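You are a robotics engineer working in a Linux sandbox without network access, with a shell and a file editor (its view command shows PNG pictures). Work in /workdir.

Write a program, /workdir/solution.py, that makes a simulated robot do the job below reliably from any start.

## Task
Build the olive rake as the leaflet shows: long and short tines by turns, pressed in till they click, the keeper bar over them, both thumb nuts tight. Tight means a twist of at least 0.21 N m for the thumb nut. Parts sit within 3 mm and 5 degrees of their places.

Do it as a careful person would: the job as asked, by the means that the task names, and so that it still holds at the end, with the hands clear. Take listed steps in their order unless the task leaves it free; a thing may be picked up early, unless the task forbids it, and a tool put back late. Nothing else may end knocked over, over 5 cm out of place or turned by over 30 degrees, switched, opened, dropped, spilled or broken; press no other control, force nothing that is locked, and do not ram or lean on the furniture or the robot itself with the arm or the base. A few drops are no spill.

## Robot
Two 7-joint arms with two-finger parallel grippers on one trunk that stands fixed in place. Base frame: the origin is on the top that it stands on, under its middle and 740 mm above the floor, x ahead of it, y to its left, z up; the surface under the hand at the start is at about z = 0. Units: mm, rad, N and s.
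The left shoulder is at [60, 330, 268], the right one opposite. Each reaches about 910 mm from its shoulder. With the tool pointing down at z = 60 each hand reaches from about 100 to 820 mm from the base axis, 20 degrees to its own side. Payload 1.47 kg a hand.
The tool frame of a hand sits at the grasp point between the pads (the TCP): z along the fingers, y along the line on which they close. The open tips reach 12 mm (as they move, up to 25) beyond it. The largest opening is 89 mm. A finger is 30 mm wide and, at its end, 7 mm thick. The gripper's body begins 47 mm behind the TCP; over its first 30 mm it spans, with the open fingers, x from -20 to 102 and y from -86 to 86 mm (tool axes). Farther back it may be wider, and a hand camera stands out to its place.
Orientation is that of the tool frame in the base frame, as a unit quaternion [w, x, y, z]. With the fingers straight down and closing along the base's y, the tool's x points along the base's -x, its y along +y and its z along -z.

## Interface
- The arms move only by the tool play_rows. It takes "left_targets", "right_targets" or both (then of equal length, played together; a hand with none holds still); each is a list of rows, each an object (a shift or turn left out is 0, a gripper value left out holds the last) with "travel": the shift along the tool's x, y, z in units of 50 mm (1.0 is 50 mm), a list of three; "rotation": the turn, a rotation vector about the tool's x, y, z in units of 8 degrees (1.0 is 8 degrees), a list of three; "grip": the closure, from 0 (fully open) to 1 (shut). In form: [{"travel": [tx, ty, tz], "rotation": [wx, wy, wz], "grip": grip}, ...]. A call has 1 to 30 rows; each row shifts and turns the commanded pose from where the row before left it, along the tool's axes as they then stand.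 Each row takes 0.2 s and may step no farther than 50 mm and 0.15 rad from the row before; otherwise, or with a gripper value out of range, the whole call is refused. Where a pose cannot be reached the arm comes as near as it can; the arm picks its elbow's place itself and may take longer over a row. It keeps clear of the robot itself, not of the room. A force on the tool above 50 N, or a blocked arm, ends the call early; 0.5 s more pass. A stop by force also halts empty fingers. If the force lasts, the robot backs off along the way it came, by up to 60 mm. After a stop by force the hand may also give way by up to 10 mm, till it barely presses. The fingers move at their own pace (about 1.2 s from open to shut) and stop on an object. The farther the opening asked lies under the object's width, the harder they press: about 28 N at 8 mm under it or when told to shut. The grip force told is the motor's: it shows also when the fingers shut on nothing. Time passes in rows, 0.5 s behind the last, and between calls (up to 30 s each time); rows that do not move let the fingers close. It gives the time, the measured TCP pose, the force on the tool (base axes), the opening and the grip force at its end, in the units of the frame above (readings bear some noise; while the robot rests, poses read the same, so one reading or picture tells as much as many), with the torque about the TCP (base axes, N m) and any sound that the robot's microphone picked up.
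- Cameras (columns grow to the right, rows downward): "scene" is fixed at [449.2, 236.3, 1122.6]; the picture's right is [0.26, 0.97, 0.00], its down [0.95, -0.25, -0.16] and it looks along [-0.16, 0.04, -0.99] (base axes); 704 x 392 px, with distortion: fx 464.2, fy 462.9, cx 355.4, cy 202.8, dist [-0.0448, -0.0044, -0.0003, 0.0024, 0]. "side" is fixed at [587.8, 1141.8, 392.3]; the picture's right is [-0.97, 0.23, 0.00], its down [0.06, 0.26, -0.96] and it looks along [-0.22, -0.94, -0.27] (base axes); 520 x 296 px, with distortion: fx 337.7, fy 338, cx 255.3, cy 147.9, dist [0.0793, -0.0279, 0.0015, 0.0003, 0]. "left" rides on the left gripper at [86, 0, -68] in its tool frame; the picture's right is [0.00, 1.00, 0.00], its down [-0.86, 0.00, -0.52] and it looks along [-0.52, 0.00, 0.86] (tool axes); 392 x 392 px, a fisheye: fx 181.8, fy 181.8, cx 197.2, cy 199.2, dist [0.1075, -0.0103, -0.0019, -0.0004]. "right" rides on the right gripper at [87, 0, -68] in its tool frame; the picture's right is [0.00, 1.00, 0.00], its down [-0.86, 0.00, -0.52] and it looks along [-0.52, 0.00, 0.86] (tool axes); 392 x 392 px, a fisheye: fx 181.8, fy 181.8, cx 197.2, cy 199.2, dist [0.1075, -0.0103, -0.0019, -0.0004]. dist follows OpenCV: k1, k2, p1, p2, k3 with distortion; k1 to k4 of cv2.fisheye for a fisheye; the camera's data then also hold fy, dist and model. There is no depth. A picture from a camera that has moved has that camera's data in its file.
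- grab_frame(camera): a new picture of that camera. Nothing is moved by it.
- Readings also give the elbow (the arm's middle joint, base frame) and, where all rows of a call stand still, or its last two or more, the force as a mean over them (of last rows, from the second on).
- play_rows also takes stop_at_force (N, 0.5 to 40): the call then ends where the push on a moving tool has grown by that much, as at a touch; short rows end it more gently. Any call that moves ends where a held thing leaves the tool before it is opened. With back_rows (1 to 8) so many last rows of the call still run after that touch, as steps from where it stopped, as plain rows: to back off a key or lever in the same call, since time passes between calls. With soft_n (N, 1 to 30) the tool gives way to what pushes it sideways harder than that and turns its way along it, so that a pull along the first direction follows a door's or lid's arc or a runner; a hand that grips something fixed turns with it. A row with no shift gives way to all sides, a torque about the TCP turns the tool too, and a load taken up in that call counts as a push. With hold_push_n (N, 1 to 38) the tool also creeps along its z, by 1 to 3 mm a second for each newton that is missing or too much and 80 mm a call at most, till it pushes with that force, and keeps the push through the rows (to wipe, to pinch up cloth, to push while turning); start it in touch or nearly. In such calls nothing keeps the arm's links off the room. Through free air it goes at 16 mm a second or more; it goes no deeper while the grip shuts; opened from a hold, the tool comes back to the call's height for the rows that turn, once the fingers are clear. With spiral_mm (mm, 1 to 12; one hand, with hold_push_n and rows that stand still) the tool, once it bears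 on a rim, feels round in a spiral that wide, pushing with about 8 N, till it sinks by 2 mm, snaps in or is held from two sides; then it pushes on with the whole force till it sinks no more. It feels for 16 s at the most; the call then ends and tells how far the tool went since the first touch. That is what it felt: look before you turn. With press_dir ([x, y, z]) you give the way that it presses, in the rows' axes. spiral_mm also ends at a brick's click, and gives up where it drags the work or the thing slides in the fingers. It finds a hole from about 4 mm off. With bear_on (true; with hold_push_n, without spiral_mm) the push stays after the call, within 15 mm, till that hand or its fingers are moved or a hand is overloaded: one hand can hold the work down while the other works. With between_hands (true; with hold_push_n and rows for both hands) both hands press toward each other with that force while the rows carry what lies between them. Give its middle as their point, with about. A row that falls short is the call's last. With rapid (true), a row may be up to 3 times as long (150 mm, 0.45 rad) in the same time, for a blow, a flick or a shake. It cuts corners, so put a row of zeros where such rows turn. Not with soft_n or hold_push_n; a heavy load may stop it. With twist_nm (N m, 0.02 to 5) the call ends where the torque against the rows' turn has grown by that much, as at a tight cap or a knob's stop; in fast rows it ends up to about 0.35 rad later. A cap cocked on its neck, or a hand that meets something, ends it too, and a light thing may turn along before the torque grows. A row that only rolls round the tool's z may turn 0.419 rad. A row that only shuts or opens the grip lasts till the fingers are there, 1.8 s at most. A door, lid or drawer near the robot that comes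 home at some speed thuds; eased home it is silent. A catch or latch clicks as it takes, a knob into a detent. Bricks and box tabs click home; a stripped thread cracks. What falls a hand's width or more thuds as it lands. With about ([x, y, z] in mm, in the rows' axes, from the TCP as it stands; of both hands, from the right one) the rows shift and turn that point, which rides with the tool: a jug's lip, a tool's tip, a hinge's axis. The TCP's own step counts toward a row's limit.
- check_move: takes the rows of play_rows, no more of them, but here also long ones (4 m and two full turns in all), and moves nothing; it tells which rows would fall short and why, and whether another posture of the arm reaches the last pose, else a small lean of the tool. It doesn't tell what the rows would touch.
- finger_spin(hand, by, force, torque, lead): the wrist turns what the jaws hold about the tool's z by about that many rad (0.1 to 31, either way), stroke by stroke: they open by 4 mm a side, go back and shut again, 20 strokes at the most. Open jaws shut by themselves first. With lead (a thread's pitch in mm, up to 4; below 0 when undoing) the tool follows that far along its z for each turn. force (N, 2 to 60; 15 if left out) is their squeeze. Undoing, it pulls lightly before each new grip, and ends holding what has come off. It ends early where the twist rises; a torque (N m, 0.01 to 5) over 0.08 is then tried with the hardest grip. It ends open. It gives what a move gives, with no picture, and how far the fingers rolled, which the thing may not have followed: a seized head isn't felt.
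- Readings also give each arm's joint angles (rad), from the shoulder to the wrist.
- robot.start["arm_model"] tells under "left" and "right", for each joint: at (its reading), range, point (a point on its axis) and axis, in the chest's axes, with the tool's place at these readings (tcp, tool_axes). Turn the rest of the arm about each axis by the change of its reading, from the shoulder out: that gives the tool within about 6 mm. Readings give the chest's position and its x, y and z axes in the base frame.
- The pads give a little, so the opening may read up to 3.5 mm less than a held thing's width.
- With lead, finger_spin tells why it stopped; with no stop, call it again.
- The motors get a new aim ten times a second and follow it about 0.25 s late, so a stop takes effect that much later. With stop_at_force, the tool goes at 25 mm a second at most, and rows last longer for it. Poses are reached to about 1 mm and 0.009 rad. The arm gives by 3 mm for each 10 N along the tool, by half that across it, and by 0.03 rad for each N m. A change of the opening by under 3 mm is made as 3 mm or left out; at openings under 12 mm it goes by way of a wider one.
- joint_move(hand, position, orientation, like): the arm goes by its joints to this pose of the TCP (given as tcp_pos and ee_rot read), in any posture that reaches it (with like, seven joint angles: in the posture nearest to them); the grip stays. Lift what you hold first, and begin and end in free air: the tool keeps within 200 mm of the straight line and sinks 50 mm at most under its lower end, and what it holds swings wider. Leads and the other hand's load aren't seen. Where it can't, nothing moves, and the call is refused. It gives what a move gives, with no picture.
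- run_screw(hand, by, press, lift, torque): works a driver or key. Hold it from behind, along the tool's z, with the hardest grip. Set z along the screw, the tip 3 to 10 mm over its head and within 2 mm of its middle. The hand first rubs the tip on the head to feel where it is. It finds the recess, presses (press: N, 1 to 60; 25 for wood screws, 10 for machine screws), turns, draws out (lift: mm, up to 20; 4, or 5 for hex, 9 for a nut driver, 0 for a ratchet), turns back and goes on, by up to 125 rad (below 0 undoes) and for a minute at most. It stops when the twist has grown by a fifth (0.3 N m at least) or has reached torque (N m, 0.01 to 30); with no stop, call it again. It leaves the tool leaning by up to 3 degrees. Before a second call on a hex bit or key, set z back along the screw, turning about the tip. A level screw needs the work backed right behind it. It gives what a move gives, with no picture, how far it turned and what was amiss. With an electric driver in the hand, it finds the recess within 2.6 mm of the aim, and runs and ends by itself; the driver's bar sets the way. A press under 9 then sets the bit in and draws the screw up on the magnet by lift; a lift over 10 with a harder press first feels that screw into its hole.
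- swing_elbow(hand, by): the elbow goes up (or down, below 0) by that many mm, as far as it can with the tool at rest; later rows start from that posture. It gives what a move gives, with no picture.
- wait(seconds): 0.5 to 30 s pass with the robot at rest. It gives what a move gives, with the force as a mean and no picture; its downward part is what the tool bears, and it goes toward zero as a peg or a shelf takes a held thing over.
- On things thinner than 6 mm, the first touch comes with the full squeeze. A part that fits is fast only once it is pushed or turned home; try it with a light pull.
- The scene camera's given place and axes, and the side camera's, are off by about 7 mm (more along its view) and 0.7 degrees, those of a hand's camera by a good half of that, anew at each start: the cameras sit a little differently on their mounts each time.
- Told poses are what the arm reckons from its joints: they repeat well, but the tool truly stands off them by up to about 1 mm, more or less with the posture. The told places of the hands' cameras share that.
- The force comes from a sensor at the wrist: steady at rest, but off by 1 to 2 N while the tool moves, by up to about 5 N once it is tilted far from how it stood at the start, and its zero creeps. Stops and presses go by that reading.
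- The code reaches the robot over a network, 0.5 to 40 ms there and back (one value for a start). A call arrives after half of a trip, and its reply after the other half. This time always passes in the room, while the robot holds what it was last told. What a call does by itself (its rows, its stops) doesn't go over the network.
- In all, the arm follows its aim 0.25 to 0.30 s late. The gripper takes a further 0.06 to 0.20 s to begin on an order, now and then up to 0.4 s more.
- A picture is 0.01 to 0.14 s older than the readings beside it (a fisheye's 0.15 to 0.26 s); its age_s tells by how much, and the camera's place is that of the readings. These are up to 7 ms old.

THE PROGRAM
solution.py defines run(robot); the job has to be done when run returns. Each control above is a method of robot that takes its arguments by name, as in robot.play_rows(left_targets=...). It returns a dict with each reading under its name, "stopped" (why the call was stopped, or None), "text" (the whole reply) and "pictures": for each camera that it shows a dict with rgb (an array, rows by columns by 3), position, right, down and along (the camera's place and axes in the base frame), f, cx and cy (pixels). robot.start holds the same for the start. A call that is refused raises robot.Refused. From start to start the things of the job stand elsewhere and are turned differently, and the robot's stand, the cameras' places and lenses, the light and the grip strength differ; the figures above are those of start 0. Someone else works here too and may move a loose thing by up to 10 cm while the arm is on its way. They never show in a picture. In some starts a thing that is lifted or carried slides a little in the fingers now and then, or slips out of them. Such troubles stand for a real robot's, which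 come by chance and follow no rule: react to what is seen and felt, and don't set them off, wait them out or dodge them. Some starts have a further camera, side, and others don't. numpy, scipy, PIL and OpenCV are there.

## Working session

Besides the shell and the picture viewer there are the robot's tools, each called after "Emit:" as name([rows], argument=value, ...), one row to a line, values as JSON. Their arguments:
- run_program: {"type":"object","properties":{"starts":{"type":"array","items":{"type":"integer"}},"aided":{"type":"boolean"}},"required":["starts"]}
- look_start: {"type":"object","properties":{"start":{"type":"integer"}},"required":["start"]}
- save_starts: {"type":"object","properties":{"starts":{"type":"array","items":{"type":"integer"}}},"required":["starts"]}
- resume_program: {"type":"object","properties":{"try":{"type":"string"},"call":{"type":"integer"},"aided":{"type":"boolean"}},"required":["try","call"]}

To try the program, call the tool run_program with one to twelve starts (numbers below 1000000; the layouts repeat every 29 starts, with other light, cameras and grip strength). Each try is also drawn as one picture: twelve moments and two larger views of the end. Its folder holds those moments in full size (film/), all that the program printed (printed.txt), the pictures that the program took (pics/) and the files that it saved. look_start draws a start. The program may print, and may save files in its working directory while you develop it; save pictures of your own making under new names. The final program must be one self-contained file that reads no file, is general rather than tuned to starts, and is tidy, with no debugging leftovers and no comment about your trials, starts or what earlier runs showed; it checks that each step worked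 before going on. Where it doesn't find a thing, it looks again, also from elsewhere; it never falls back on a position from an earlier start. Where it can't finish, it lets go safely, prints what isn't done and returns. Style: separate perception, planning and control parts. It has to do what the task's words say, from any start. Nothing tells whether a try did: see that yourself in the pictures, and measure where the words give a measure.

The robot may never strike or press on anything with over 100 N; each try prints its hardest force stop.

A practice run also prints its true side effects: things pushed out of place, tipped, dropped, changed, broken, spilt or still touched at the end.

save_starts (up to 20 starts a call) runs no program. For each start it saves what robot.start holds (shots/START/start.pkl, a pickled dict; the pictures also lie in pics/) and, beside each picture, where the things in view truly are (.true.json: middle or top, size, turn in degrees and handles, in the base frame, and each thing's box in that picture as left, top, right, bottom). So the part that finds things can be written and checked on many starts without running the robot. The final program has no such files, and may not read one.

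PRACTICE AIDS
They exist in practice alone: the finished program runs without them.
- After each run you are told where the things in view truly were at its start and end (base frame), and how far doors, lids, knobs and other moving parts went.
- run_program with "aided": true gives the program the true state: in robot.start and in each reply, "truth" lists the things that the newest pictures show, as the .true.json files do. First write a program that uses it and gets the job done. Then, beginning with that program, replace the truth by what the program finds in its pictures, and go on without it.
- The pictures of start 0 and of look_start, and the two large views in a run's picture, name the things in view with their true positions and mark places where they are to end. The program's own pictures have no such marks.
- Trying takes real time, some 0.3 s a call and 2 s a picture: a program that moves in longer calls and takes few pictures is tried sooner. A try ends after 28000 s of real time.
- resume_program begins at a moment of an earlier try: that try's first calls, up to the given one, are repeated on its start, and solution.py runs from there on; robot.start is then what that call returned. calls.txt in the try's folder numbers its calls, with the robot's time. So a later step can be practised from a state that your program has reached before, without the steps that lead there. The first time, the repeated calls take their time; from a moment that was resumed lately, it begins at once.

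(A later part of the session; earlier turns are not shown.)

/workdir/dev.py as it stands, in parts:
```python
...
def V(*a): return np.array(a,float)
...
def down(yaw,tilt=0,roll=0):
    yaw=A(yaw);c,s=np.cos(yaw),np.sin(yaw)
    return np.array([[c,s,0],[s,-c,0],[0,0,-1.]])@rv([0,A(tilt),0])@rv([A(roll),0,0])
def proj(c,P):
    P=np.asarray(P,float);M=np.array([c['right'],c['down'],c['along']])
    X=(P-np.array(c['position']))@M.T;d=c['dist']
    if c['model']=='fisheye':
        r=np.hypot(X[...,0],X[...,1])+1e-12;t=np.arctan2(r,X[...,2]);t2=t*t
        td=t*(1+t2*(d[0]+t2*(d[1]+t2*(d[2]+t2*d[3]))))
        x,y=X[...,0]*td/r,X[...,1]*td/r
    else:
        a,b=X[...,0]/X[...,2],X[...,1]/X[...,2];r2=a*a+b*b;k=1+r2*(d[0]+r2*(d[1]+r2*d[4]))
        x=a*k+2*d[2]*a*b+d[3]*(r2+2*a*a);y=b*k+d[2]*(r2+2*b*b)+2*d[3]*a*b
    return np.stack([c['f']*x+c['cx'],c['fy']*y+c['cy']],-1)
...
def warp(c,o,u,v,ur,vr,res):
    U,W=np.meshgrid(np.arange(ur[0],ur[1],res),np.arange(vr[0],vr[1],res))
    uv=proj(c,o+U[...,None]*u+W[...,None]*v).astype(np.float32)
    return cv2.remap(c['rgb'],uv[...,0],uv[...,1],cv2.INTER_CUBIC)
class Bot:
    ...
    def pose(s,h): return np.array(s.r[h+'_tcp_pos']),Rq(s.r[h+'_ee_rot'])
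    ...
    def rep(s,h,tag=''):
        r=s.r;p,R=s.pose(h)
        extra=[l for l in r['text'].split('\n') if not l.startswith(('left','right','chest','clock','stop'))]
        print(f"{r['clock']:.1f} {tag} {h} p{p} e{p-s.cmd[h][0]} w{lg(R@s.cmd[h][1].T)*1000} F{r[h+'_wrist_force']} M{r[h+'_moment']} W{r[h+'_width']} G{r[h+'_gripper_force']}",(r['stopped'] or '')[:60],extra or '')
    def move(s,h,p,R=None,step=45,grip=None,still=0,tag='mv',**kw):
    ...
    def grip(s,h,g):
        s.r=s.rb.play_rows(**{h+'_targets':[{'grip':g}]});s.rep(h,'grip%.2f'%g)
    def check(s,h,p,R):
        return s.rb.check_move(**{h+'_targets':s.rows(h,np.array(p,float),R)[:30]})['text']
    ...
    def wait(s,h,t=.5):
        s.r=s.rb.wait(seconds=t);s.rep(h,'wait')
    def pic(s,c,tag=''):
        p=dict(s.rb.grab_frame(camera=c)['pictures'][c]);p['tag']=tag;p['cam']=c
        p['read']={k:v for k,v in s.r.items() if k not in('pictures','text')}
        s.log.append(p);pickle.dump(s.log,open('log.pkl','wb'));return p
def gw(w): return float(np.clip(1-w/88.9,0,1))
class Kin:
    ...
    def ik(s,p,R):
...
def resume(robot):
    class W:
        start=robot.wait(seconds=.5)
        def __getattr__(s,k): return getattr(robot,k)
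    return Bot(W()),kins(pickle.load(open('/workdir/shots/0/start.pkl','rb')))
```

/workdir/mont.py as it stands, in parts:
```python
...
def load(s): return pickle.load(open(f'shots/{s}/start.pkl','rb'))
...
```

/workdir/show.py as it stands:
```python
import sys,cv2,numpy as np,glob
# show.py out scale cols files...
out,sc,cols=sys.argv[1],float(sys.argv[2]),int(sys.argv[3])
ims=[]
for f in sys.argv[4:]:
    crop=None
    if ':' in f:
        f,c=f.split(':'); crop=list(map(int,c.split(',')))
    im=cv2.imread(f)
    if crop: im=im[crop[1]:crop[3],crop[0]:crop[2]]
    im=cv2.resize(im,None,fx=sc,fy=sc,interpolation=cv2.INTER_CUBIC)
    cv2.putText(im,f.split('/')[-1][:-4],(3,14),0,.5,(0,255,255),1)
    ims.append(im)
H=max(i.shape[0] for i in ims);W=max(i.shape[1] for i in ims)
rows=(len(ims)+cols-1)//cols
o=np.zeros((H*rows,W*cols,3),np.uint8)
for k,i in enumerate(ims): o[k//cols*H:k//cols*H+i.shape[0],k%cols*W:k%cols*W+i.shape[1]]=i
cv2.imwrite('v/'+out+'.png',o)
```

```bash
cd /workdir && grep -E "PROBE|PUSH" runs/010_start0/printed.txt | cut -c1-200; ls runs/010_start0/pics | tail -4; python show.py out 2 2 $(ls runs/010_start0/pics/*left.png | tail -2)
```

```text
422.8 PROBE 26 0 left p[479.4 279.9 174. ] e[ 1.43 -0.07 18.  ] w[-4.46  0.32  0.49] F[0.1, -0.4, -0.1] M[0.05, 0.0, 0.0] W44.7 G0.0 stopped in row 21 (left hand): the force on the tool changed 
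423.5 PUSH left p[479.6 280.2 172.2] e[0.2 0.3 0.2] w[-7.08  1.4   3.11] F[1.1, 0.2, 0.8] M[-0.02, 0.12, 0.01] W44.7 G0.1  
431.1 PROBE 30 0 left p[482.1 282.7 168.8] e[ 1.31 -0.09 12.8 ] w[ 2.93  3.38 -5.82] F[-0.6, -0.3, -0.4] M[0.03, -0.06, 0.0] W44.7 G0.1 stopped in row 24 (left hand): the force on the tool changed 
431.8 PUSH left p[481.1 282.9 166.7] e[-1.   0.2 -0.1] w[ 0.45 -6.31  3.11] F[-0.2, -0.3, -0.4] M[0.04, -0.03, 0.0] W44.7 G0.1  
439.2 PROBE 34 0 left p[484.3 285.1 171.4] e[ 0.68 -0.52 15.4 ] w[ 3.38 -2.93  3.11] F[0.0, -0.2, 0.3] M[0.01, 0.01, 0.01] W44.7 G0.1 stopped in row 22 (left hand): the force on the tool changed 
440.0 PUSH left p[484.6 284.8 171.4] e[ 0.3 -0.3  2. ] w[ 1.53 -3.7  -5.82] F[-0.2, -0.6, 3.5] M[-0.01, 0.09, 0.01] W44.7 G0.1  
447.3 PROBE 38 0 left p[486.  288.4 171.2] e[-0.45 -0.05 15.2 ] w[ 0.32  4.46 -5.82] F[0.1, -0.3, 0.6] M[0.02, 0.05, 0.0] W44.7 G0.0 stopped in row 22 (left hand): the force on the tool changed 
448.1 PUSH left p[487.  288.5 171.3] e[1.  0.1 2.1] w[-4.01 -5.99  3.11] F[0.0, -0.1, 3.0] M[-0.09, 0.11, -0.01] W44.7 G0.0  
455.4 PROBE 41 0 left p[489.2 290.8 171.6] e[ 0.63  0.23 15.6 ] w[-2.17 -5.23  3.11] F[-0.2, 0.1, 0.7] M[-0.04, 0.01, -0.01] W44.7 G0.1 stopped in row 22 (left hand): the force on the tool changed 
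456.1 PUSH left p[489.4 290.4 171.4] e[ 0.2 -0.4  1.8] w[-0.76  1.85  2.34] F[-1.8, -0.5, 3.4] M[-0.07, -0.04, -0.02] W44.7 G0.0  
463.4 PROBE 44 0 left p[490.8 292.1 171.1] e[ 0.11 -0.59 15.1 ] w[0.32 4.46 3.11] F[-0.1, -0.2, 0.3] M[0.0, 0.01, 0.0] W44.7 G0.0 stopped in row 22 (left hand): the force on the tool changed 
464.2 PUSH left p[491.4 291.9 171.6] e[ 0.6 -0.2  2.5] w[-2.93 -3.38 -5.82] F[0.7, -0.7, 3.4] M[-0.06, 0.19, 0.03] W44.7 G0.0  
471.6 PROBE 47 0 left p[492.6 295.6 171.2] e[-0.22  0.78 15.2 ] w[-1.85 -0.77 -5.82] F[-0.3, 0.4, 0.2] M[-0.09, -0.03, 0.0] W44.7 G0.1 stopped in row 23 (left hand): the force on the tool changed 
472.4 PUSH left p[493.1 295.7 171.4] e[0.5 0.1 2.2] w[ 1.53 -3.7   3.11] F[-0.6, 1.1, 3.7] M[-0.25, 0.07, -0.04] W44.7 G0.1  
479.8 PROBE 45 15 left p[491.6 292.8 171.7] e[ 0.2 -0.6  3.7] w[ 5.46 -1.46  1.76] F[-0.3, -0.1, 0.3] M[-0.01, -0.02, 0.0] W44.7 G0.0 stopped in row 22 (left hand): the force on the tool changed 
480.6 PUSH left p[491.9 292.4 171.4] e[ 0.3 -0.4  1.7] w[-2.46 -3.73  0.03] F[-1.0, -1.1, 3.0] M[-0.01, 0.03, 0.0] W44.7 G0.1  
488.1 PROBE 45 30 left p[491.3 294.1 167.9] e[-0.1  0.7 -0.1] w[-1.59 -1.22  0.81] F[0.1, -0.1, 0.2] M[0.0, 0.01, 0.0] W44.7 G0.1  
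495.5 PROBE 45 45 left p[491.1 293.9 168. ] e[-0.3  0.5  0. ] w[-0.   -2.83 -2.83] F[-0.3, 0.0, -0.3] M[-0.01, -0.05, 0.0] W44.7 G0.0  
501.8 PROBE 45 60 left p[490.6 293.9 182.9] e[-0.8  0.5 14.9] w[-0.37  2.8  -0.81] F[0.1, 1.0, -0.9] M[-0.06, -0.03, -0.02] W44.7 G0.1 stopped in row 16 (left hand): the force on the tool changed 
502.6 PUSH left p[490.9 294.4 182.1] e[0.3 0.5 1.2] w[-1.59  1.22 -0.81] F[0.0, 1.0, 0.7] M[-0.1, 0.01, -0.02] W44.7 G0.2  
512.2 PROBE 45 -30 left p[491.9 293.6 168.3] e[0.5 0.2 0.3] w[1.98 0.26 1.06] F[-0.3, -0.1, 0.0] M[0.0, -0.05, 0.01] W44.7 G0.0  
519.6 PROBE 45 -45 left p[491.7 293.6 167.9] e[ 0.3  0.2 -0.1] w[-2. -4.  2.] F[-0.3, -0.4, -0.1] M[0.04, -0.05, 0.0] W44.7 G0.1  
438_left.json
438_left.png
440_left.json
440_left.png
```

View /workdir/v/out.png

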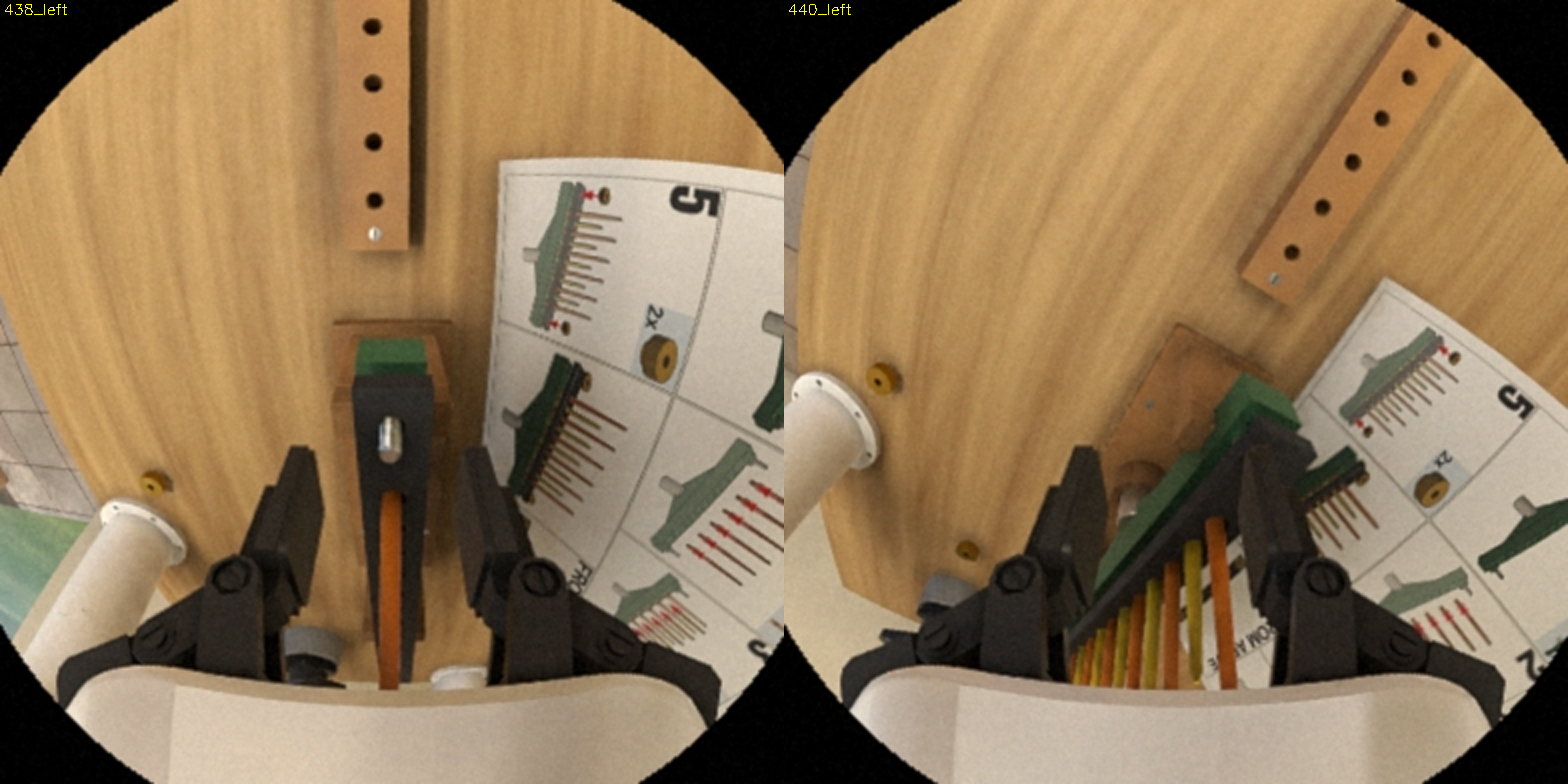

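```bash
cd /workdir && cat > t1.py <<'E'
from dev import *
L=pickle.load(open('runs/010_start0/log.pkl','rb'))
c=L[0];H=V(381.8,183.8,0);u=V(1,1,0)/2**.5;n=V(-1,1,0)/2**.5
ims=[]
for z in(142,160):
    im=warp(c,H+V(0,0,z),u,-n,(100,190),(-30,30),.125)[:,:,::-1].copy()
    for x in range(100,190,10): cv2.line(im,((x-100)*8,0),((x-100)*8,20),(0,255,255));cv2.putText(im,str(x),((x-100)*8,35),0,.4,(0,255,255))
    cv2.line(im,(0,240),(40,240),(0,255,255))
    ims.append(im)
cv2.imwrite('v/a.png',np.vstack(ims))
print(c['position'])
import json
for t in json.load(open('shots/0/pics/000_scene.true.json'))['things']: print(t)
E
python t1.py; tail -30 runs/010_start0/calls.txt | cut -c1-150
```

```text
[551.8 354.9 267.3]
{'name': 'keeper bar', 'centre': [462.0, 499.0, 6.0], 'size': [340.0, 32.0, 12.0], 'yaw': -111.0, 'tilt': 0, 'foot_top_z': [0.0, 12.0], 'box': [386, 241, 528, 269]}
{'name': 'long tine', 'centre': [661.0, 477.0, 89.0], 'size': [14.0, 14.0, 153.0], 'yaw': -135.0, 'tilt': 0, 'foot_top_z': [12.0, 165.0], 'box': [472, 337, 494, 350]}
{'name': 'long tine', 'centre': [637.0, 453.0, 89.0], 'size': [14.0, 14.0, 153.0], 'yaw': -135.0, 'tilt': 0, 'foot_top_z': [12.0, 165.0], 'box': [459, 330, 479, 342]}
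{'name': 'long tine', 'centre': [613.0, 429.0, 89.0], 'size': [14.0, 14.0, 153.0], 'yaw': -135.0, 'tilt': 0, 'foot_top_z': [12.0, 165.0], 'box': [446, 323, 465, 333]}
{'name': 'long tine', 'centre': [589.0, 405.0, 89.0], 'size': [14.0, 14.0, 153.0], 'yaw': -135.0, 'tilt': 0, 'foot_top_z': [12.0, 165.0], 'box': [434, 315, 450, 325]}
{'name': 'long tine', 'centre': [565.0, 381.0, 89.0], 'size': [14.0, 14.0, 153.0], 'yaw': -135.0, 'tilt': 0, 'foot_top_z': [12.0, 165.0], 'box': [421, 308, 435, 317]}
{'name': 'long tine', 'centre': [541.0, 357.0, 89.0], 'size': [14.0, 14.0, 153.0], 'yaw': -135.0, 'tilt': 0, 'foot_top_z': [12.0, 165.0], 'box': [408, 300, 421, 308]}
{'name': 'short tine', 'centre': [204.0, 20.0, 69.0], 'size': [14.0, 14.0, 113.0], 'yaw': -135.0, 'tilt': 0, 'foot_top_z': [12.0, 125.0], 'box': [226, 195, 240, 205]}
{'name': 'short tine', 'centre': [180.0, -4.0, 69.0], 'size': [14.0, 14.0, 113.0], 'yaw': -135.0, 'tilt': 0, 'foot_top_z': [12.0, 125.0], 'box': [213, 187, 228, 198]}
{'name': 'short tine', 'centre': [156.0, -28.0, 69.0], 'size': [14.0, 14.0, 113.0], 'yaw': -135.0, 'tilt': 0, 'foot_top_z': [12.0, 125.0], 'box': [201, 180, 216, 192]}
{'name': 'short tine', 'centre': [132.0, -52.0, 69.0], 'size': [14.0, 14.0, 113.0], 'yaw': -135.0, 'tilt': 0, 'foot_top_z': [12.0, 125.0], 'box': [188, 172, 205, 185]}
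{'name': 'short tine', 'centre': [107.0, -76.0, 69.0], 'size': [14.0, 14.0, 113.0], 'yaw': -135.0, 'tilt': 0, 'foot_top_z': [12.0, 125.0], 'box': [176, 165, 193, 178]}
{'name': 'thumb nut', 'centre': [179.0, 355.0, 8.0], 'size': [30.0, 30.0, 16.0], 'yaw': 128.0, 'tilt': 0, 'foot_top_z': [0.0, 16.0], 'box': [362, 154, 375, 166]}
{'name': 'thumb nut', 'centre': [115.0, 111.0, 8.0], 'size': [30.0, 30.0, 16.0], 'yaw': -156.0, 'tilt': 0, 'foot_top_z': [0.0, 16.0], 'box': [260, 154, 273, 167]}
{'name': 'leaflet', 'centre': [547.0, 100.0, 133.0], 'size': [420.0, 193.0, 265.0], 'yaw': -132.0, 'tilt': 0, 'foot_top_z': [0.0, 265.0], 'box': [205, 257, 404, 414]}
{'name': 'rake head', 'centre': [382.0, 184.0, 88.0], 'size': [340.0, 32.0, 144.0], 'yaw': -135.0, 'tilt': 0, 'foot_top_z': [16.0, 160.0], 'box': [249, 211, 391, 301]}
361 474.1 s play_rows
362 474.9 s play_rows
363 479.8 s play_rows
364 480.6 s play_rows
365 481.4 s play_rows
366 482.3 s play_rows
367 483.1 s play_rows
368 488.1 s play_rows
369 488.8 s play_rows
370 489.8 s play_rows
371 490.6 s play_rows
372 495.5 s play_rows
373 496.3 s play_rows
374 497.3 s play_rows
375 498.0 s play_rows
376 501.8 s play_rows
377 502.6 s play_rows
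378 503.5 s play_rows
379 506.4 s play_rows
380 507.2 s play_rows
381 512.2 s play_rows
382 513.0 s play_rows
383 513.9 s play_rows
384 514.7 s play_rows
385 519.6 s play_rows
386 520.6 s play_rows
387 522.3 s play_rows
388 522.4 s grab_frame
389 523.7 s play_rows
390 523.8 s grab_frame
```

View /workdir/v/a.png

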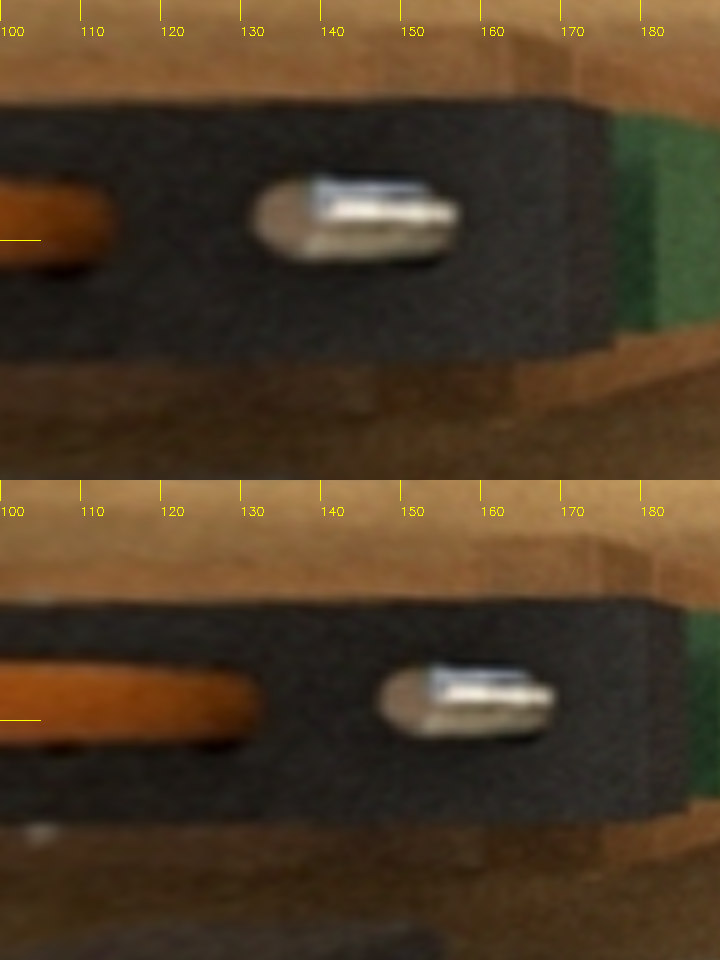

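```bash
cd /workdir && cat > solution.py <<'E'
import sys; sys.path.insert(0,'/workdir')
from dev import *
def run(robot):
    L='left';Rr='right';b,K=resume(robot)
    H=V(381.8,183.8,0);u=V(1,1,0)/2**.5;n=V(-1,1,0)/2**.5;Z=V(0,0,1);R=down(45)
    b.go(L,H+u*152+Z*330,R)
    N=V(115,111,0);R=down(-60)
    q=K[L].ik(N+Z*200,R);print(q,K[L].ik(N+Z*30,R))
    b.go(L,V(300,300,330),down(0))
    b.go(L,N+Z*200,R)
    b.pic(L)
    b.go(L,N+Z*80,R,tol=.5);b.pic(L)
    print(b.check(L,N+Z*30.7,R))
    b.go(L,N+Z*30.7,R,tol=.5);b.pic(L)
    b.grip(L,1)
    b.go(L,N+Z*60,R,step=10);b.pic(L)
    b.go(L,N+Z*330,R)
    b.go(L,V(300,300,330),down(0))
    S=H+u*152;R=down(45)
    b.go(L,S+Z*330,R)
    b.go(L,S+Z*200,R,tol=.5);b.pic(L)
    b.move(L,S+Z*175,R,step=1.5,stop_at_force=3);b.pic(L)
E
```

```text
(no output)
```

Emit:
resume_program(try="010_start0", call=388)

```text
start 0: the program ran to its end; ended at 554 s after 29 calls; force stops 0; side effects: rake nut is still touched; picture: runs/011_start0/film.png
truly, at the start (base frame, mm): keeper bar middle [462.0, 499.0, 6.0], turned -111.0 degrees; long tine middle [661.0, 477.0, 89.0], turned -135.0 degrees; long tine middle [637.0, 453.0, 89.0], turned -135.0 degrees; long tine middle [613.0, 429.0, 89.0], turned -135.0 degrees; long tine middle [589.0, 405.0, 89.0], turned -135.0 degrees; long tine middle [565.0, 381.0, 89.0], turned -135.0 degrees; long tine middle [541.0, 357.0, 89.0], turned -135.0 degrees; short tine middle [204.0, 20.0, 69.0], turned -135.0 degrees; short tine middle [180.0, -4.0, 69.0], turned -135.0 degrees; short tine middle [156.0, -28.0, 69.0], turned -135.0 degrees; short tine middle [132.0, -52.0, 69.0], turned -135.0 degrees; short tine middle [107.0, -76.0, 69.0], turned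 -135.0 degrees; thumb nut middle [179.0, 355.0, 8.0], turned 128.0 degrees; thumb nut middle [115.0, 111.0, 8.0], turned -156.0 degrees; leaflet middle [547.0, 100.0, 133.0], turned -132.0 degrees; rake head middle [382.0, 184.0, 88.0], turned -135.0 degrees
truly, at the end (base frame, mm): keeper bar middle [383.0, 183.0, 136.0], turned -135.0 degrees; long tine middle [460.0, 261.0, 177.0], turned -135.0 degrees; long tine middle [429.0, 230.0, 177.0], turned -135.0 degrees; long tine middle [398.0, 199.0, 177.0], turned -135.0 degrees; long tine middle [366.0, 168.0, 177.0], turned -136.0 degrees; long tine middle [335.0, 137.0, 177.0], turned -135.0 degrees; long tine middle [304.0, 106.0, 177.0], turned -136.0 degrees; short tine middle [444.0, 246.0, 157.0], turned -135.0 degrees; short tine middle [413.0, 215.0, 157.0], turned -137.0 degrees; short tine middle [382.0, 184.0, 157.0], turned -135.0 degrees; short tine middle [351.0, 153.0, 157.0], turned -135.0 degrees; short tine middle [320.0, 121.0, 157.0], turned -137.0 degrees; thumb nut middle [179.0, 355.0, 8.0], turned 128.0 degrees; thumb nut middle [490.0, 291.0, 158.0], turned -51.0 degrees; rake head middle [382.0, 184.0, 88.0], turned -135.0 degrees; leaflet middle [547.0, 100.0, 133.0], turned -132.0 degrees
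.3] e[ 0.8 -0.6  1.3] w[-5.46 -1.46  4.44] F[-0.5, -0.1, -0.4] M[0.0, -0.08, 0.0] W44.7 G0.1  
530.9 mv left p[115.3 111.9  79.9] e[ 0.3  0.9 -0.1] w[ 3.    5.2  -4.49] F[0.5, -0.3, -0.8] M[0.03, 0.07, 0.0] W44.7 G0.0  
531.8   fix left p[115.  110.7  79.8] e[ 0.  -0.3 -0.2] w[ 1.46 -5.46  4.44] F[-0.1, -0.3, -0.4] M[0.02, -0.02, 0.01] W44.7 G0.0  
532.5   fix left p[115.1 110.7  79.8] e[ 0.1 -0.3 -0.2] w[ 1.46 -5.46 -4.49] F[-0.1, -0.3, -0.4] M[0.03, -0.02, 0.01] W44.7 G0.1  
533.3   fix left p[114.8 110.8  80.8] e[-0.2 -0.2  0.8] w[-4.2   4.73 -0.03] F[-0.1, -0.4, 0.1] M[0.03, -0.01, 0.0] W44.7 G0.0  
every row is in reach
535.1 mv left p[114.2 111.1  31.6] e[-0.8  0.1  0.9] w[-4.2   4.73  4.44] F[-0.1, -0.2, -0.5] M[0.02, -0.01, 0.01] W44.7 G0.0  
535.9   fix left p[114.3 111.1  30.4] e[-0.7  0.1 -0.3] w[ 4.73  4.2  -4.49] F[-0.2, -0.2, -0.8] M[0.03, -0.03, 0.01] W44.7 G0.0  
536.7   fix left p[115.3 111.   30.4] e[ 0.3  0.  -0.3] w[-8.2  -2.2   4.44] F[-0.5, -0.2, -0.2] M[0.02, -0.07, 0.01] W44.7 G0.0  
537.4   fix left p[115.1 111.1  31.1] e[0.1 0.1 0.4] w[ 1.46 -5.46 -4.49] F[-0.3, -0.1, -0.2] M[0.01, -0.04, 0.01] W44.7 G0.1  
538.8 grip1.00 left p[114.7 111.2  31.1] e[-0.3  0.2  0.4] w[ 3.73  2.46 -4.49] F[-0.4, 0.0, 0.0] M[0.02, -0.01, 0.0] W29.6 G28.4  
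540.0 mv left p[114.6 111.9  59.8] e[-0.4  0.9 -0.2] w[ 3.73  2.46 -4.49] F[-0.3, -0.4, -1.3] M[0.04, -0.04, 0.0] W29.6 G27.4  
541.8 mv left p[114.1 110.2 330.2] e[-0.9 -0.8  0.2] w[ 3.73  2.46 -4.49] F[-0.1, -0.2, -1.2] M[0.01, -0.01, 0.0] W29.6 G27.9  
544.8 mv left p[299.7 297.4 331. ] e[-0.3 -2.6  1. ] w[ 4.  4. -4.] F[-0.3, -0.1, -1.0] M[0.01, -0.05, 0.0] W29.6 G27.9  
546.6 mv left p[490.2 291.7 331.5] e[0.92 0.42 1.5 ] w[-1.08 -2.61  4.95] F[0.0, 0.2, -1.0] M[-0.04, -0.02, 0.0] W29.6 G27.4  
547.8 mv left p[488.6 291.6 200.1] e[-0.68  0.32  0.1 ] w[ 0.45 -6.31  0.49] F[0.2, -0.1, -0.5] M[0.0, 0.03, 0.0] W29.6 G27.8  
549.4   fix left p[489.7 292.2 199.4] e[ 0.42  0.92 -0.6 ] w[ 2.93  3.38 -8.42] F[-0.2, -0.2, -0.9] M[0.02, -0.03, 0.01] W29.6 G28.1  
550.1   fix left p[489.3 291.2 200.2] e[ 0.02 -0.08  0.2 ] w[2.93 3.38 2.34] F[-0.1, -0.1, -1.1] M[-0.01, -0.01, 0.0] W29.6 G27.4  
550.9   fix left p[489.5 291.6 200.1] e[0.22 0.32 0.1 ] w[-9.24 -3.83  0.49] F[-0.4, -0.1, -1.0] M[0.0, -0.06, 0.0] W29.6 G27.6  
554.4 mv left p[489.5 291.4 180.8] e[0.22 0.12 5.8 ] w[-6.31 -0.45  0.49] F[0.0, -0.5, -0.4] M[0.07, 0.01, 0.02] W29.6 G28.0 stopped in row 15 (left hand): the force on the tool changed
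```

```bash
cd /workdir && ls runs/011_start0/pics | tail -14; python show.py out 1.3 3 $(ls runs/011_start0/pics/*left.png | tail -6); tail -3 runs/011_start0/calls.txt
```

```text
440_left.json
440_left.png
445_left.json
445_left.png
450_left.json
450_left.png
456_left.json
456_left.png
459_left.json
459_left.png
468_left.json
468_left.png
470_left.json
470_left.png
415 550.9 s grab_frame
416 554.4 s play_rows
417 554.4 s grab_frame
```

View /workdir/v/out.png

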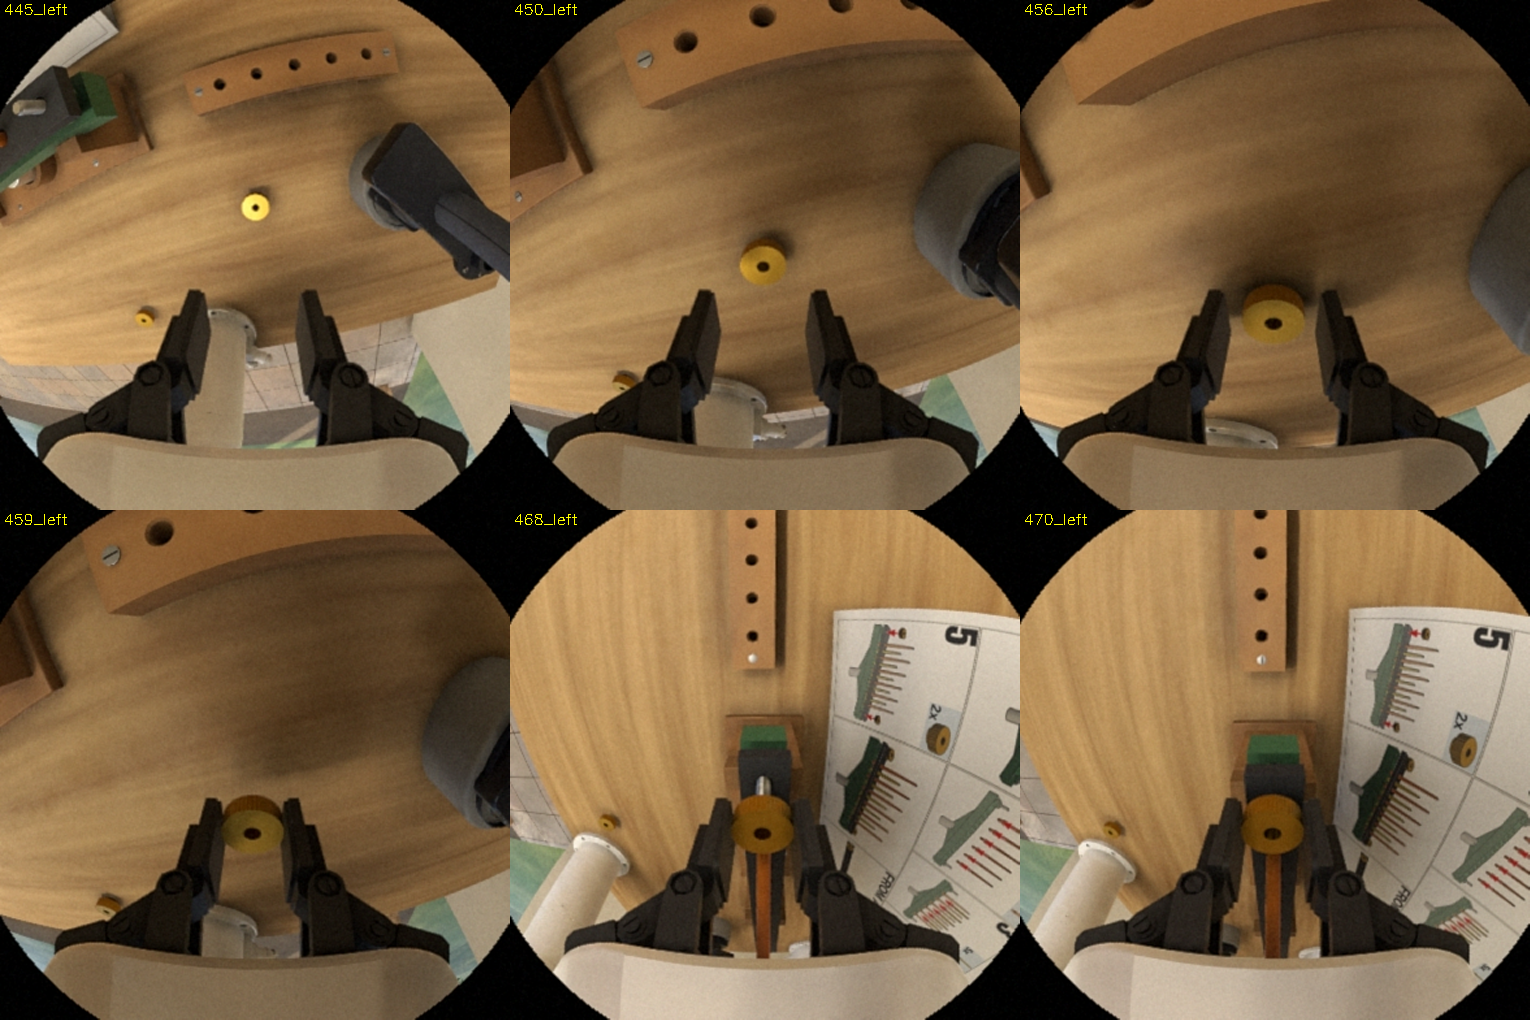

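```bash
cd /workdir && cat > solution.py <<'E'
import sys; sys.path.insert(0,'/workdir')
from dev import *
def run(robot):
    L='left';Rr='right';b,K=resume(robot)
    H=V(381.8,183.8,0);u=V(1,1,0)/2**.5;n=V(-1,1,0)/2**.5;Z=V(0,0,1);R=down(45)
    def nut():
        r=robot.grab_frame(camera=L)
        print('   NUT',[(t['centre'],t['yaw'],t['tilt']) for t in r['truth'] if 'nut' in t['name'] and t['centre'][2]>50] if isinstance(r['truth'],list) else r['truth'])
    def roll(a,tag,dz=0,**kw):
        k=int(np.ceil(abs(a)/15))
        b.r=robot.play_rows(left_targets=[dict(rotation=[0,0,a/k/8],travel=[0,0,dz/k/50])]*k,**kw);b.rep(L,tag)
    nut()
    roll(40,'turn',dz=1.);nut()
    for i in range(26):
        b.r=robot.play_rows(left_targets=[dict(grip=gw(38))])
        roll(-80,'back',dz=.2 if i<22 else 0) if i%4==0 else robot.play_rows(left_targets=[dict(rotation=[0,0,-2.5],travel=[0,0,(.05 if i<22 else 0)/50])]*4)
        b.r=robot.play_rows(left_targets=[dict(grip=1)])
        roll(80,'turn',twist_nm=.3);nut()
        if b.r['stopped']: print(b.r['text']);break
E
```

```text
(no output)
```

Emit:
resume_program(try="011_start0", call=416, aided=true)

```text
start 0: the program ran to its end; ended at 711 s after 134 calls; force stops 0; side effects: rake nut is still touched; picture: runs/012_start0/film.png
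truly, at the start (base frame, mm): keeper bar middle [462.0, 499.0, 6.0], turned -111.0 degrees; long tine middle [661.0, 477.0, 89.0], turned -135.0 degrees; long tine middle [637.0, 453.0, 89.0], turned -135.0 degrees; long tine middle [613.0, 429.0, 89.0], turned -135.0 degrees; long tine middle [589.0, 405.0, 89.0], turned -135.0 degrees; long tine middle [565.0, 381.0, 89.0], turned -135.0 degrees; long tine middle [541.0, 357.0, 89.0], turned -135.0 degrees; short tine middle [204.0, 20.0, 69.0], turned -135.0 degrees; short tine middle [180.0, -4.0, 69.0], turned -135.0 degrees; short tine middle [156.0, -28.0, 69.0], turned -135.0 degrees; short tine middle [132.0, -52.0, 69.0], turned -135.0 degrees; short tine middle [107.0, -76.0, 69.0], turned -135.0 degrees; thumb nut middle [179.0, 355.0, 8.0], turned 128.0 degrees; thumb nut middle [115.0, 111.0, 8.0], turned -156.0 degrees; leaflet middle [547.0, 100.0, 133.0], turned -132.0 degrees; rake head middle [382.0, 184.0, 88.0], turned -135.0 degrees
truly, at the end (base frame, mm): keeper bar middle [382.0, 183.0, 136.0], turned -135.0 degrees; long tine middle [459.0, 261.0, 177.0], turned -135.0 degrees; long tine middle [428.0, 230.0, 177.0], turned -135.0 degrees; long tine middle [397.0, 199.0, 177.0], turned -135.0 degrees; long tine middle [366.0, 168.0, 177.0], turned -136.0 degrees; long tine middle [335.0, 137.0, 177.0], turned -135.0 degrees; long tine middle [304.0, 106.0, 177.0], turned -136.0 degrees; short tine middle [444.0, 246.0, 157.0], turned -135.0 degrees; short tine middle [413.0, 215.0, 157.0], turned -137.0 degrees; short tine middle [381.0, 183.0, 157.0], turned -135.0 degrees; short tine middle [350.0, 152.0, 157.0], turned -135.0 degrees; short tine middle [319.0, 121.0, 157.0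], turned -137.0 degrees; thumb nut middle [179.0, 355.0, 8.0], turned 128.0 degrees; thumb nut middle [489.0, 291.0, 151.0], turned 13.0 degrees; rake head middle [381.0, 184.0, 88.0], turned -135.0 degrees; leaflet middle [547.0, 100.0, 133.0], turned -132.0 degrees
 0.  -5.4] w[   2.44   -3.32 -693.85] F[0.2, -0.4, -0.2] M[0.03, 0.01, 0.0] W27.5 G27.4  
   NUT [([489.0, 291.0, 154.0], 163.0, 0)]
648.0 turn left p[489.3 290.9 175.1] e[-0.2 -0.2 -5.8] w[   0.55   -4.11 -697.85] F[-0.6, -0.8, -0.3] M[0.08, -0.06, 0.03] W29.2 G28.5  
   NUT [([489.0, 291.0, 153.0], 82.0, 0)]
651.0 back left p[489.  290.9 175.3] e[-0.5 -0.2 -5.6] w[  1.    -1.57 707.1 ] F[-0.1, -0.2, -0.5] M[0.02, -0.03, 0.01] W38.4 G0.1  
654.1 turn left p[489.2 291.  175.2] e[-0.3 -0.1 -5.7] w[  -0.23   -2.22 -693.86] F[-0.6, -0.4, 0.1] M[0.04, -0.04, 0.02] W30.0 G27.4  
   NUT [([489.0, 291.0, 153.0], 2.0, 0)]
659.6 turn left p[489.1 291.  174.6] e[-0.4 -0.1 -6.3] w[  -0.23   -2.22 -695.85] F[-0.5, -0.4, 0.1] M[0.03, -0.03, 0.03] W29.6 G28.1  
   NUT [([489.0, 291.0, 153.0], -78.0, 0)]
665.6 turn left p[488.8 291.4 174.2] e[-0.7  0.3 -6.7] w[   1.34   -5.98 -691.85] F[-0.6, 0.1, -0.2] M[0.05, 0.04, 0.0] W27.5 G28.1  
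   NUT [([489.0, 291.0, 153.0], -152.0, 0)]
671.2 turn left p[489.8 291.  173.8] e[ 0.3 -0.1 -7.1] w[   2.44   -3.31 -691.86] F[0.0, -0.1, -0.5] M[0.01, -0.06, 0.01] W29.2 G28.1  
   NUT [([489.0, 291.0, 152.0], 128.0, 0)]
674.2 back left p[489.7 291.1 174. ] e[ 0.2  0.  -6.9] w[ -1.66  -0.47 707.1 ] F[-0.1, 0.1, 0.2] M[-0.01, -0.04, 0.01] W38.4 G0.0  
677.2 turn left p[489.4 291.  173.6] e[-0.1 -0.1 -7.3] w[  -0.22   -2.2  -689.86] F[0.2, -0.4, -0.4] M[0.05, 0.01, 0.0] W30.0 G28.4  
   NUT [([489.0, 291.0, 152.0], 48.0, 0)]
683.5 turn left p[489.1 291.5 173.2] e[-0.4  0.4 -7.7] w[  -0.22   -2.2  -689.86] F[-0.2, 0.5, 0.0] M[-0.04, -0.08, -0.02] W29.6 G27.9  
   NUT [([489.0, 291.0, 152.0], -32.0, 0)]
691.0 turn left p[489.  291.2 172.7] e[-0.5  0.1 -8.2] w[  -1.01   -0.32 -689.87] F[0.2, 0.0, -0.5] M[0.03, -0.03, -0.02] W27.5 G27.8  
   NUT [([489.0, 291.0, 151.0], -107.0, 0)]
697.5 turn left p[489.1 291.2 173.4] e[-0.4  0.1 -7.5] w[  -1.01   -0.32 -689.87] F[-0.6, -0.1, -0.4] M[0.05, -0.04, -0.01] W29.2 G28.0  
   NUT [([489.0, 291.0, 151.0], 173.0, 0)]
700.4 back left p[489.9 290.9 173.6] e[ 0.4 -0.2 -7.3] w[  4.78  -0.01 707.1 ] F[-0.1, -0.4, -0.2] M[0.04, -0.04, 0.01] W38.4 G0.1  
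704.3 turn left p[489.3 290.8 172.9] e[-0.2 -0.3 -8. ] w[   4.33   -2.52 -689.86] F[-0.2, -0.2, -0.6] M[0.03, -0.07, -0.02] W30.0 G27.3  
   NUT [([489.0, 291.0, 151.0], 93.0, 0)]
710.8 turn left p[488.9 291.  173.1] e[-0.6 -0.1 -7.8] w[   3.55   -0.63 -687.87] F[-0.6, -0.3, -0.2] M[0.05, -0.07, -0.02] W29.6 G28.1  
   NUT [([489.0, 291.0, 151.0], 13.0, 0)]
```

```bash
cd /workdir && head -40 runs/012_start0/printed.txt | cut -c1-170; tail -12 runs/012_start0/calls.txt
```

```text
   NUT [([490.0, 291.0, 158.0], -51.0, 0)]
556.6 turn left p[489.5 291.2 180.8] e[ 0.   0.1 -0.1] w[   0.55   -4.11 -695.85] F[-1.2, -0.2, 1.9] M[0.01, -0.05, 0.01] W29.6 G27.9  
   NUT [([490.0, 291.0, 158.0], -91.0, 0)]
559.4 back left p[489.4 290.7 179.9] e[-0.1 -0.4 -1. ] w[ -6.21  -0.16 701.43] F[0.0, -0.1, -0.5] M[-0.01, 0.0, 0.0] W38.0 G0.1  
562.5 turn left p[489.  291.1 179.7] e[-0.5  0.  -1.2] w[   2.11   -7.89 -697.83] F[-0.5, 0.0, 0.1] M[0.1, 0.06, 0.02] W30.0 G27.7  
   NUT [([490.0, 291.0, 157.0], -171.0, 0)]
568.0 turn left p[489.2 291.2 179.2] e[-0.3  0.1 -1.7] w[   0.55   -4.12 -699.85] F[-1.2, 0.2, 0.2] M[0.04, -0.04, 0.01] W29.2 G28.1  
   NUT [([490.0, 291.0, 157.0], 109.0, 0)]
573.5 turn left p[489.4 291.3 179. ] e[-0.1  0.2 -1.9] w[  -0.23   -2.22 -695.85] F[-0.2, -0.5, -0.3] M[0.08, -0.05, 0.01] W27.5 G27.8  
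   NUT [([489.0, 291.0, 157.0], 28.0, 0)]
579.2 turn left p[489.4 290.6 178.4] e[-0.1 -0.5 -2.5] w[  -2.12   -3.01 -697.85] F[-0.1, 0.3, 0.0] M[0.0, -0.02, 0.01] W29.2 G27.5  
   NUT [([489.0, 291.0, 157.0], -52.0, 0)]
582.0 back left p[489.4 290.8 178.2] e[-0.1 -0.3 -2.7] w[  1.8   -3.48 698.63] F[-0.3, -0.2, -0.1] M[0.02, -0.04, 0.01] W38.4 G0.1  
585.1 turn left p[489.4 291.  177.9] e[-0.1 -0.1 -3. ] w[  -0.23   -2.23 -699.85] F[0.3, -0.2, -0.2] M[0.03, -0.03, 0.02] W30.0 G28.0  
   NUT [([489.0, 291.0, 156.0], -132.0, 0)]
590.9 turn left p[488.9 290.7 178.1] e[-0.6 -0.4 -2.8] w[  -0.23   -2.23 -697.85] F[-0.7, 0.2, -0.4] M[0.02, -0.02, 0.01] W29.6 G28.1  
   NUT [([489.0, 291.0, 156.0], 148.0, 0)]
596.4 turn left p[489.4 290.7 177.9] e[-0.1 -0.4 -3. ] w[  -0.23   -2.23 -697.85] F[-0.7, -0.2, -0.2] M[0.01, -0.07, 0.01] W27.5 G27.8  
   NUT [([489.0, 291.0, 156.0], 73.0, 0)]
602.1 turn left p[489.5 290.8 177.7] e[ 0.  -0.3 -3.2] w[  -0.23   -2.22 -695.85] F[-0.4, -0.4, 0.0] M[0.03, -0.03, 0.0] W29.2 G28.0  
   NUT [([489.0, 291.0, 155.0], -7.0, 0)]
605.0 back left p[489.4 290.7 177.6] e[-0.1 -0.4 -3.3] w[  2.89  -0.79 707.1 ] F[0.0, -0.4, -0.3] M[0.05, 0.0, 0.0] W38.4 G0.0  
608.0 turn left p[489.3 290.9 177.2] e[-0.2 -0.2 -3.7] w[  -0.23   -2.22 -693.86] F[-0.1, -0.3, -0.1] M[0.03, 0.02, 0.0] W30.0 G27.9  
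   NUT [([489.0, 291.0, 155.0], -87.0, 0)]
613.8 turn left p[489.3 291.  176.7] e[-0.2 -0.1 -4.2] w[   2.44   -3.33 -695.85] F[-0.4, -0.3, -0.4] M[0.04, -0.06, 0.01] W29.6 G28.6  
   NUT [([489.0, 291.0, 155.0], -167.0, 0)]
619.6 turn left p[489.3 291.  176.5] e[-0.2 -0.1 -4.4] w[  -0.23   -2.21 -691.86] F[0.3, -0.8, -0.7] M[0.13, -0.01, 0.0] W27.5 G28.1  
   NUT [([489.0, 291.0, 155.0], 118.0, 0)]
625.4 turn left p[488.5 290.8 175.7] e[-1.  -0.3 -5.2] w[  -1.33   -4.89 -695.84] F[-0.6, 0.4, -0.4] M[0.02, -0.1, -0.01] W29.2 G28.2  
   NUT [([489.0, 291.0, 154.0], 38.0, 0)]
628.2 back left p[489.5 291.1 176.3] e[ 0.   0.  -4.6] w[  2.9   -0.81 701.45] F[-0.4, 0.0, -0.4] M[-0.02, -0.07, 0.01] W38.4 G0.0  
631.3 turn left p[489.7 290.9 176.1] e[ 0.2 -0.2 -4.8] w[   3.54   -0.66 -695.86] F[-0.4, -0.6, 0.0] M[0.06, -0.03, 0.02] W30.0 G27.8  
   NUT [([489.0, 291.0, 154.0], -42.0, 0)]
637.0 turn left p[489.6 290.9 175.9] e[ 0.1 -0.2 -5. ] w[   4.32   -2.55 -697.85] F[-0.7, -0.4, 0.1] M[0.05, -0.07, 0.02] W29.6 G27.5  
   NUT [([489.0, 291.0, 154.0], -122.0, 0)]
642.5 turn left p[489.5 291.1 175.5] e[ 0.   0.  -5.4] w[   2.44   -3.32 -693.85] F[0.2, -0.4, -0.2] M[0.03, 0.01, 0.0] W27.5 G27.4  
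   NUT [([489.0, 291.0, 154.0], 163.0, 0)]
648.0 turn left p[489.3 290.9 175.1] e[-0.2 -0.2 -5.8] w[   0.55   -4.11 -697.85] F[-0.6, -0.8, -0.3] M[0.08, -0.06, 0.03] W29.2 G28.5  
   NUT [([489.0, 291.0, 153.0], 82.0, 0)]
651.0 back left p[489.  290.9 175.3] e[-0.5 -0.2 -5.6] w[  1.    -1.57 707.1 ] F[-0.1, -0.2, -0.5] M[0.02, -0.03, 0.01] W38.4 G0.1  
539 697.5 s play_rows
540 697.5 s grab_frame
541 698.6 s play_rows
542 700.4 s play_rows
543 701.8 s play_rows
544 704.3 s play_rows
545 704.4 s grab_frame
546 706.3 s play_rows
547 707.7 s play_rows
548 709.1 s play_rows
549 710.8 s play_rows
550 710.9 s grab_frame
```

```bash
cd /workdir && cat > solution.py <<'E'
import sys; sys.path.insert(0,'/workdir')
from dev import *
def run(robot):
    L='left';Rr='right';b,K=resume(robot)
    def nut():
        r=robot.grab_frame(camera=L)
        print('   NUT',[(t['centre'],t['yaw'],t['tilt']) for t in r['truth'] if 'nut' in t['name'] and t['centre'][2]>50] if isinstance(r['truth'],list) else r['truth'])
    def roll(a,tag,dz=0,**kw):
        k=int(np.ceil(abs(a)/15))
        b.r=robot.play_rows(left_targets=[dict(rotation=[0,0,a/k/8],travel=[0,0,dz/k/50])]*k,**kw)
        r=b.r;print(tag,'yaw %.1f'%np.degrees(np.arctan2(*b.pose(L)[1][1::-1,0])),r['left_tcp_pos'],r['left_wrist_force'],r['left_moment'],r['left_width'],r['left_gripper_force'],r['stopped'],[l for l in r['text'].split('\n') if 'heard' in l])
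    for i in range(4):
        b.r=robot.play_rows(left_targets=[dict(grip=gw(38))]+[dict(rotation=[0,0,-2.5])]*4+[dict(grip=1)])
        for k in range(8):
            roll(10,'turn')
            if abs(b.r['left_moment'][2])>.33: break
        nut()
        if abs(b.r['left_moment'][2])>.33: break
    b.wait(L,1);b.wait(L,2)
E
```

```text
(no output)
```

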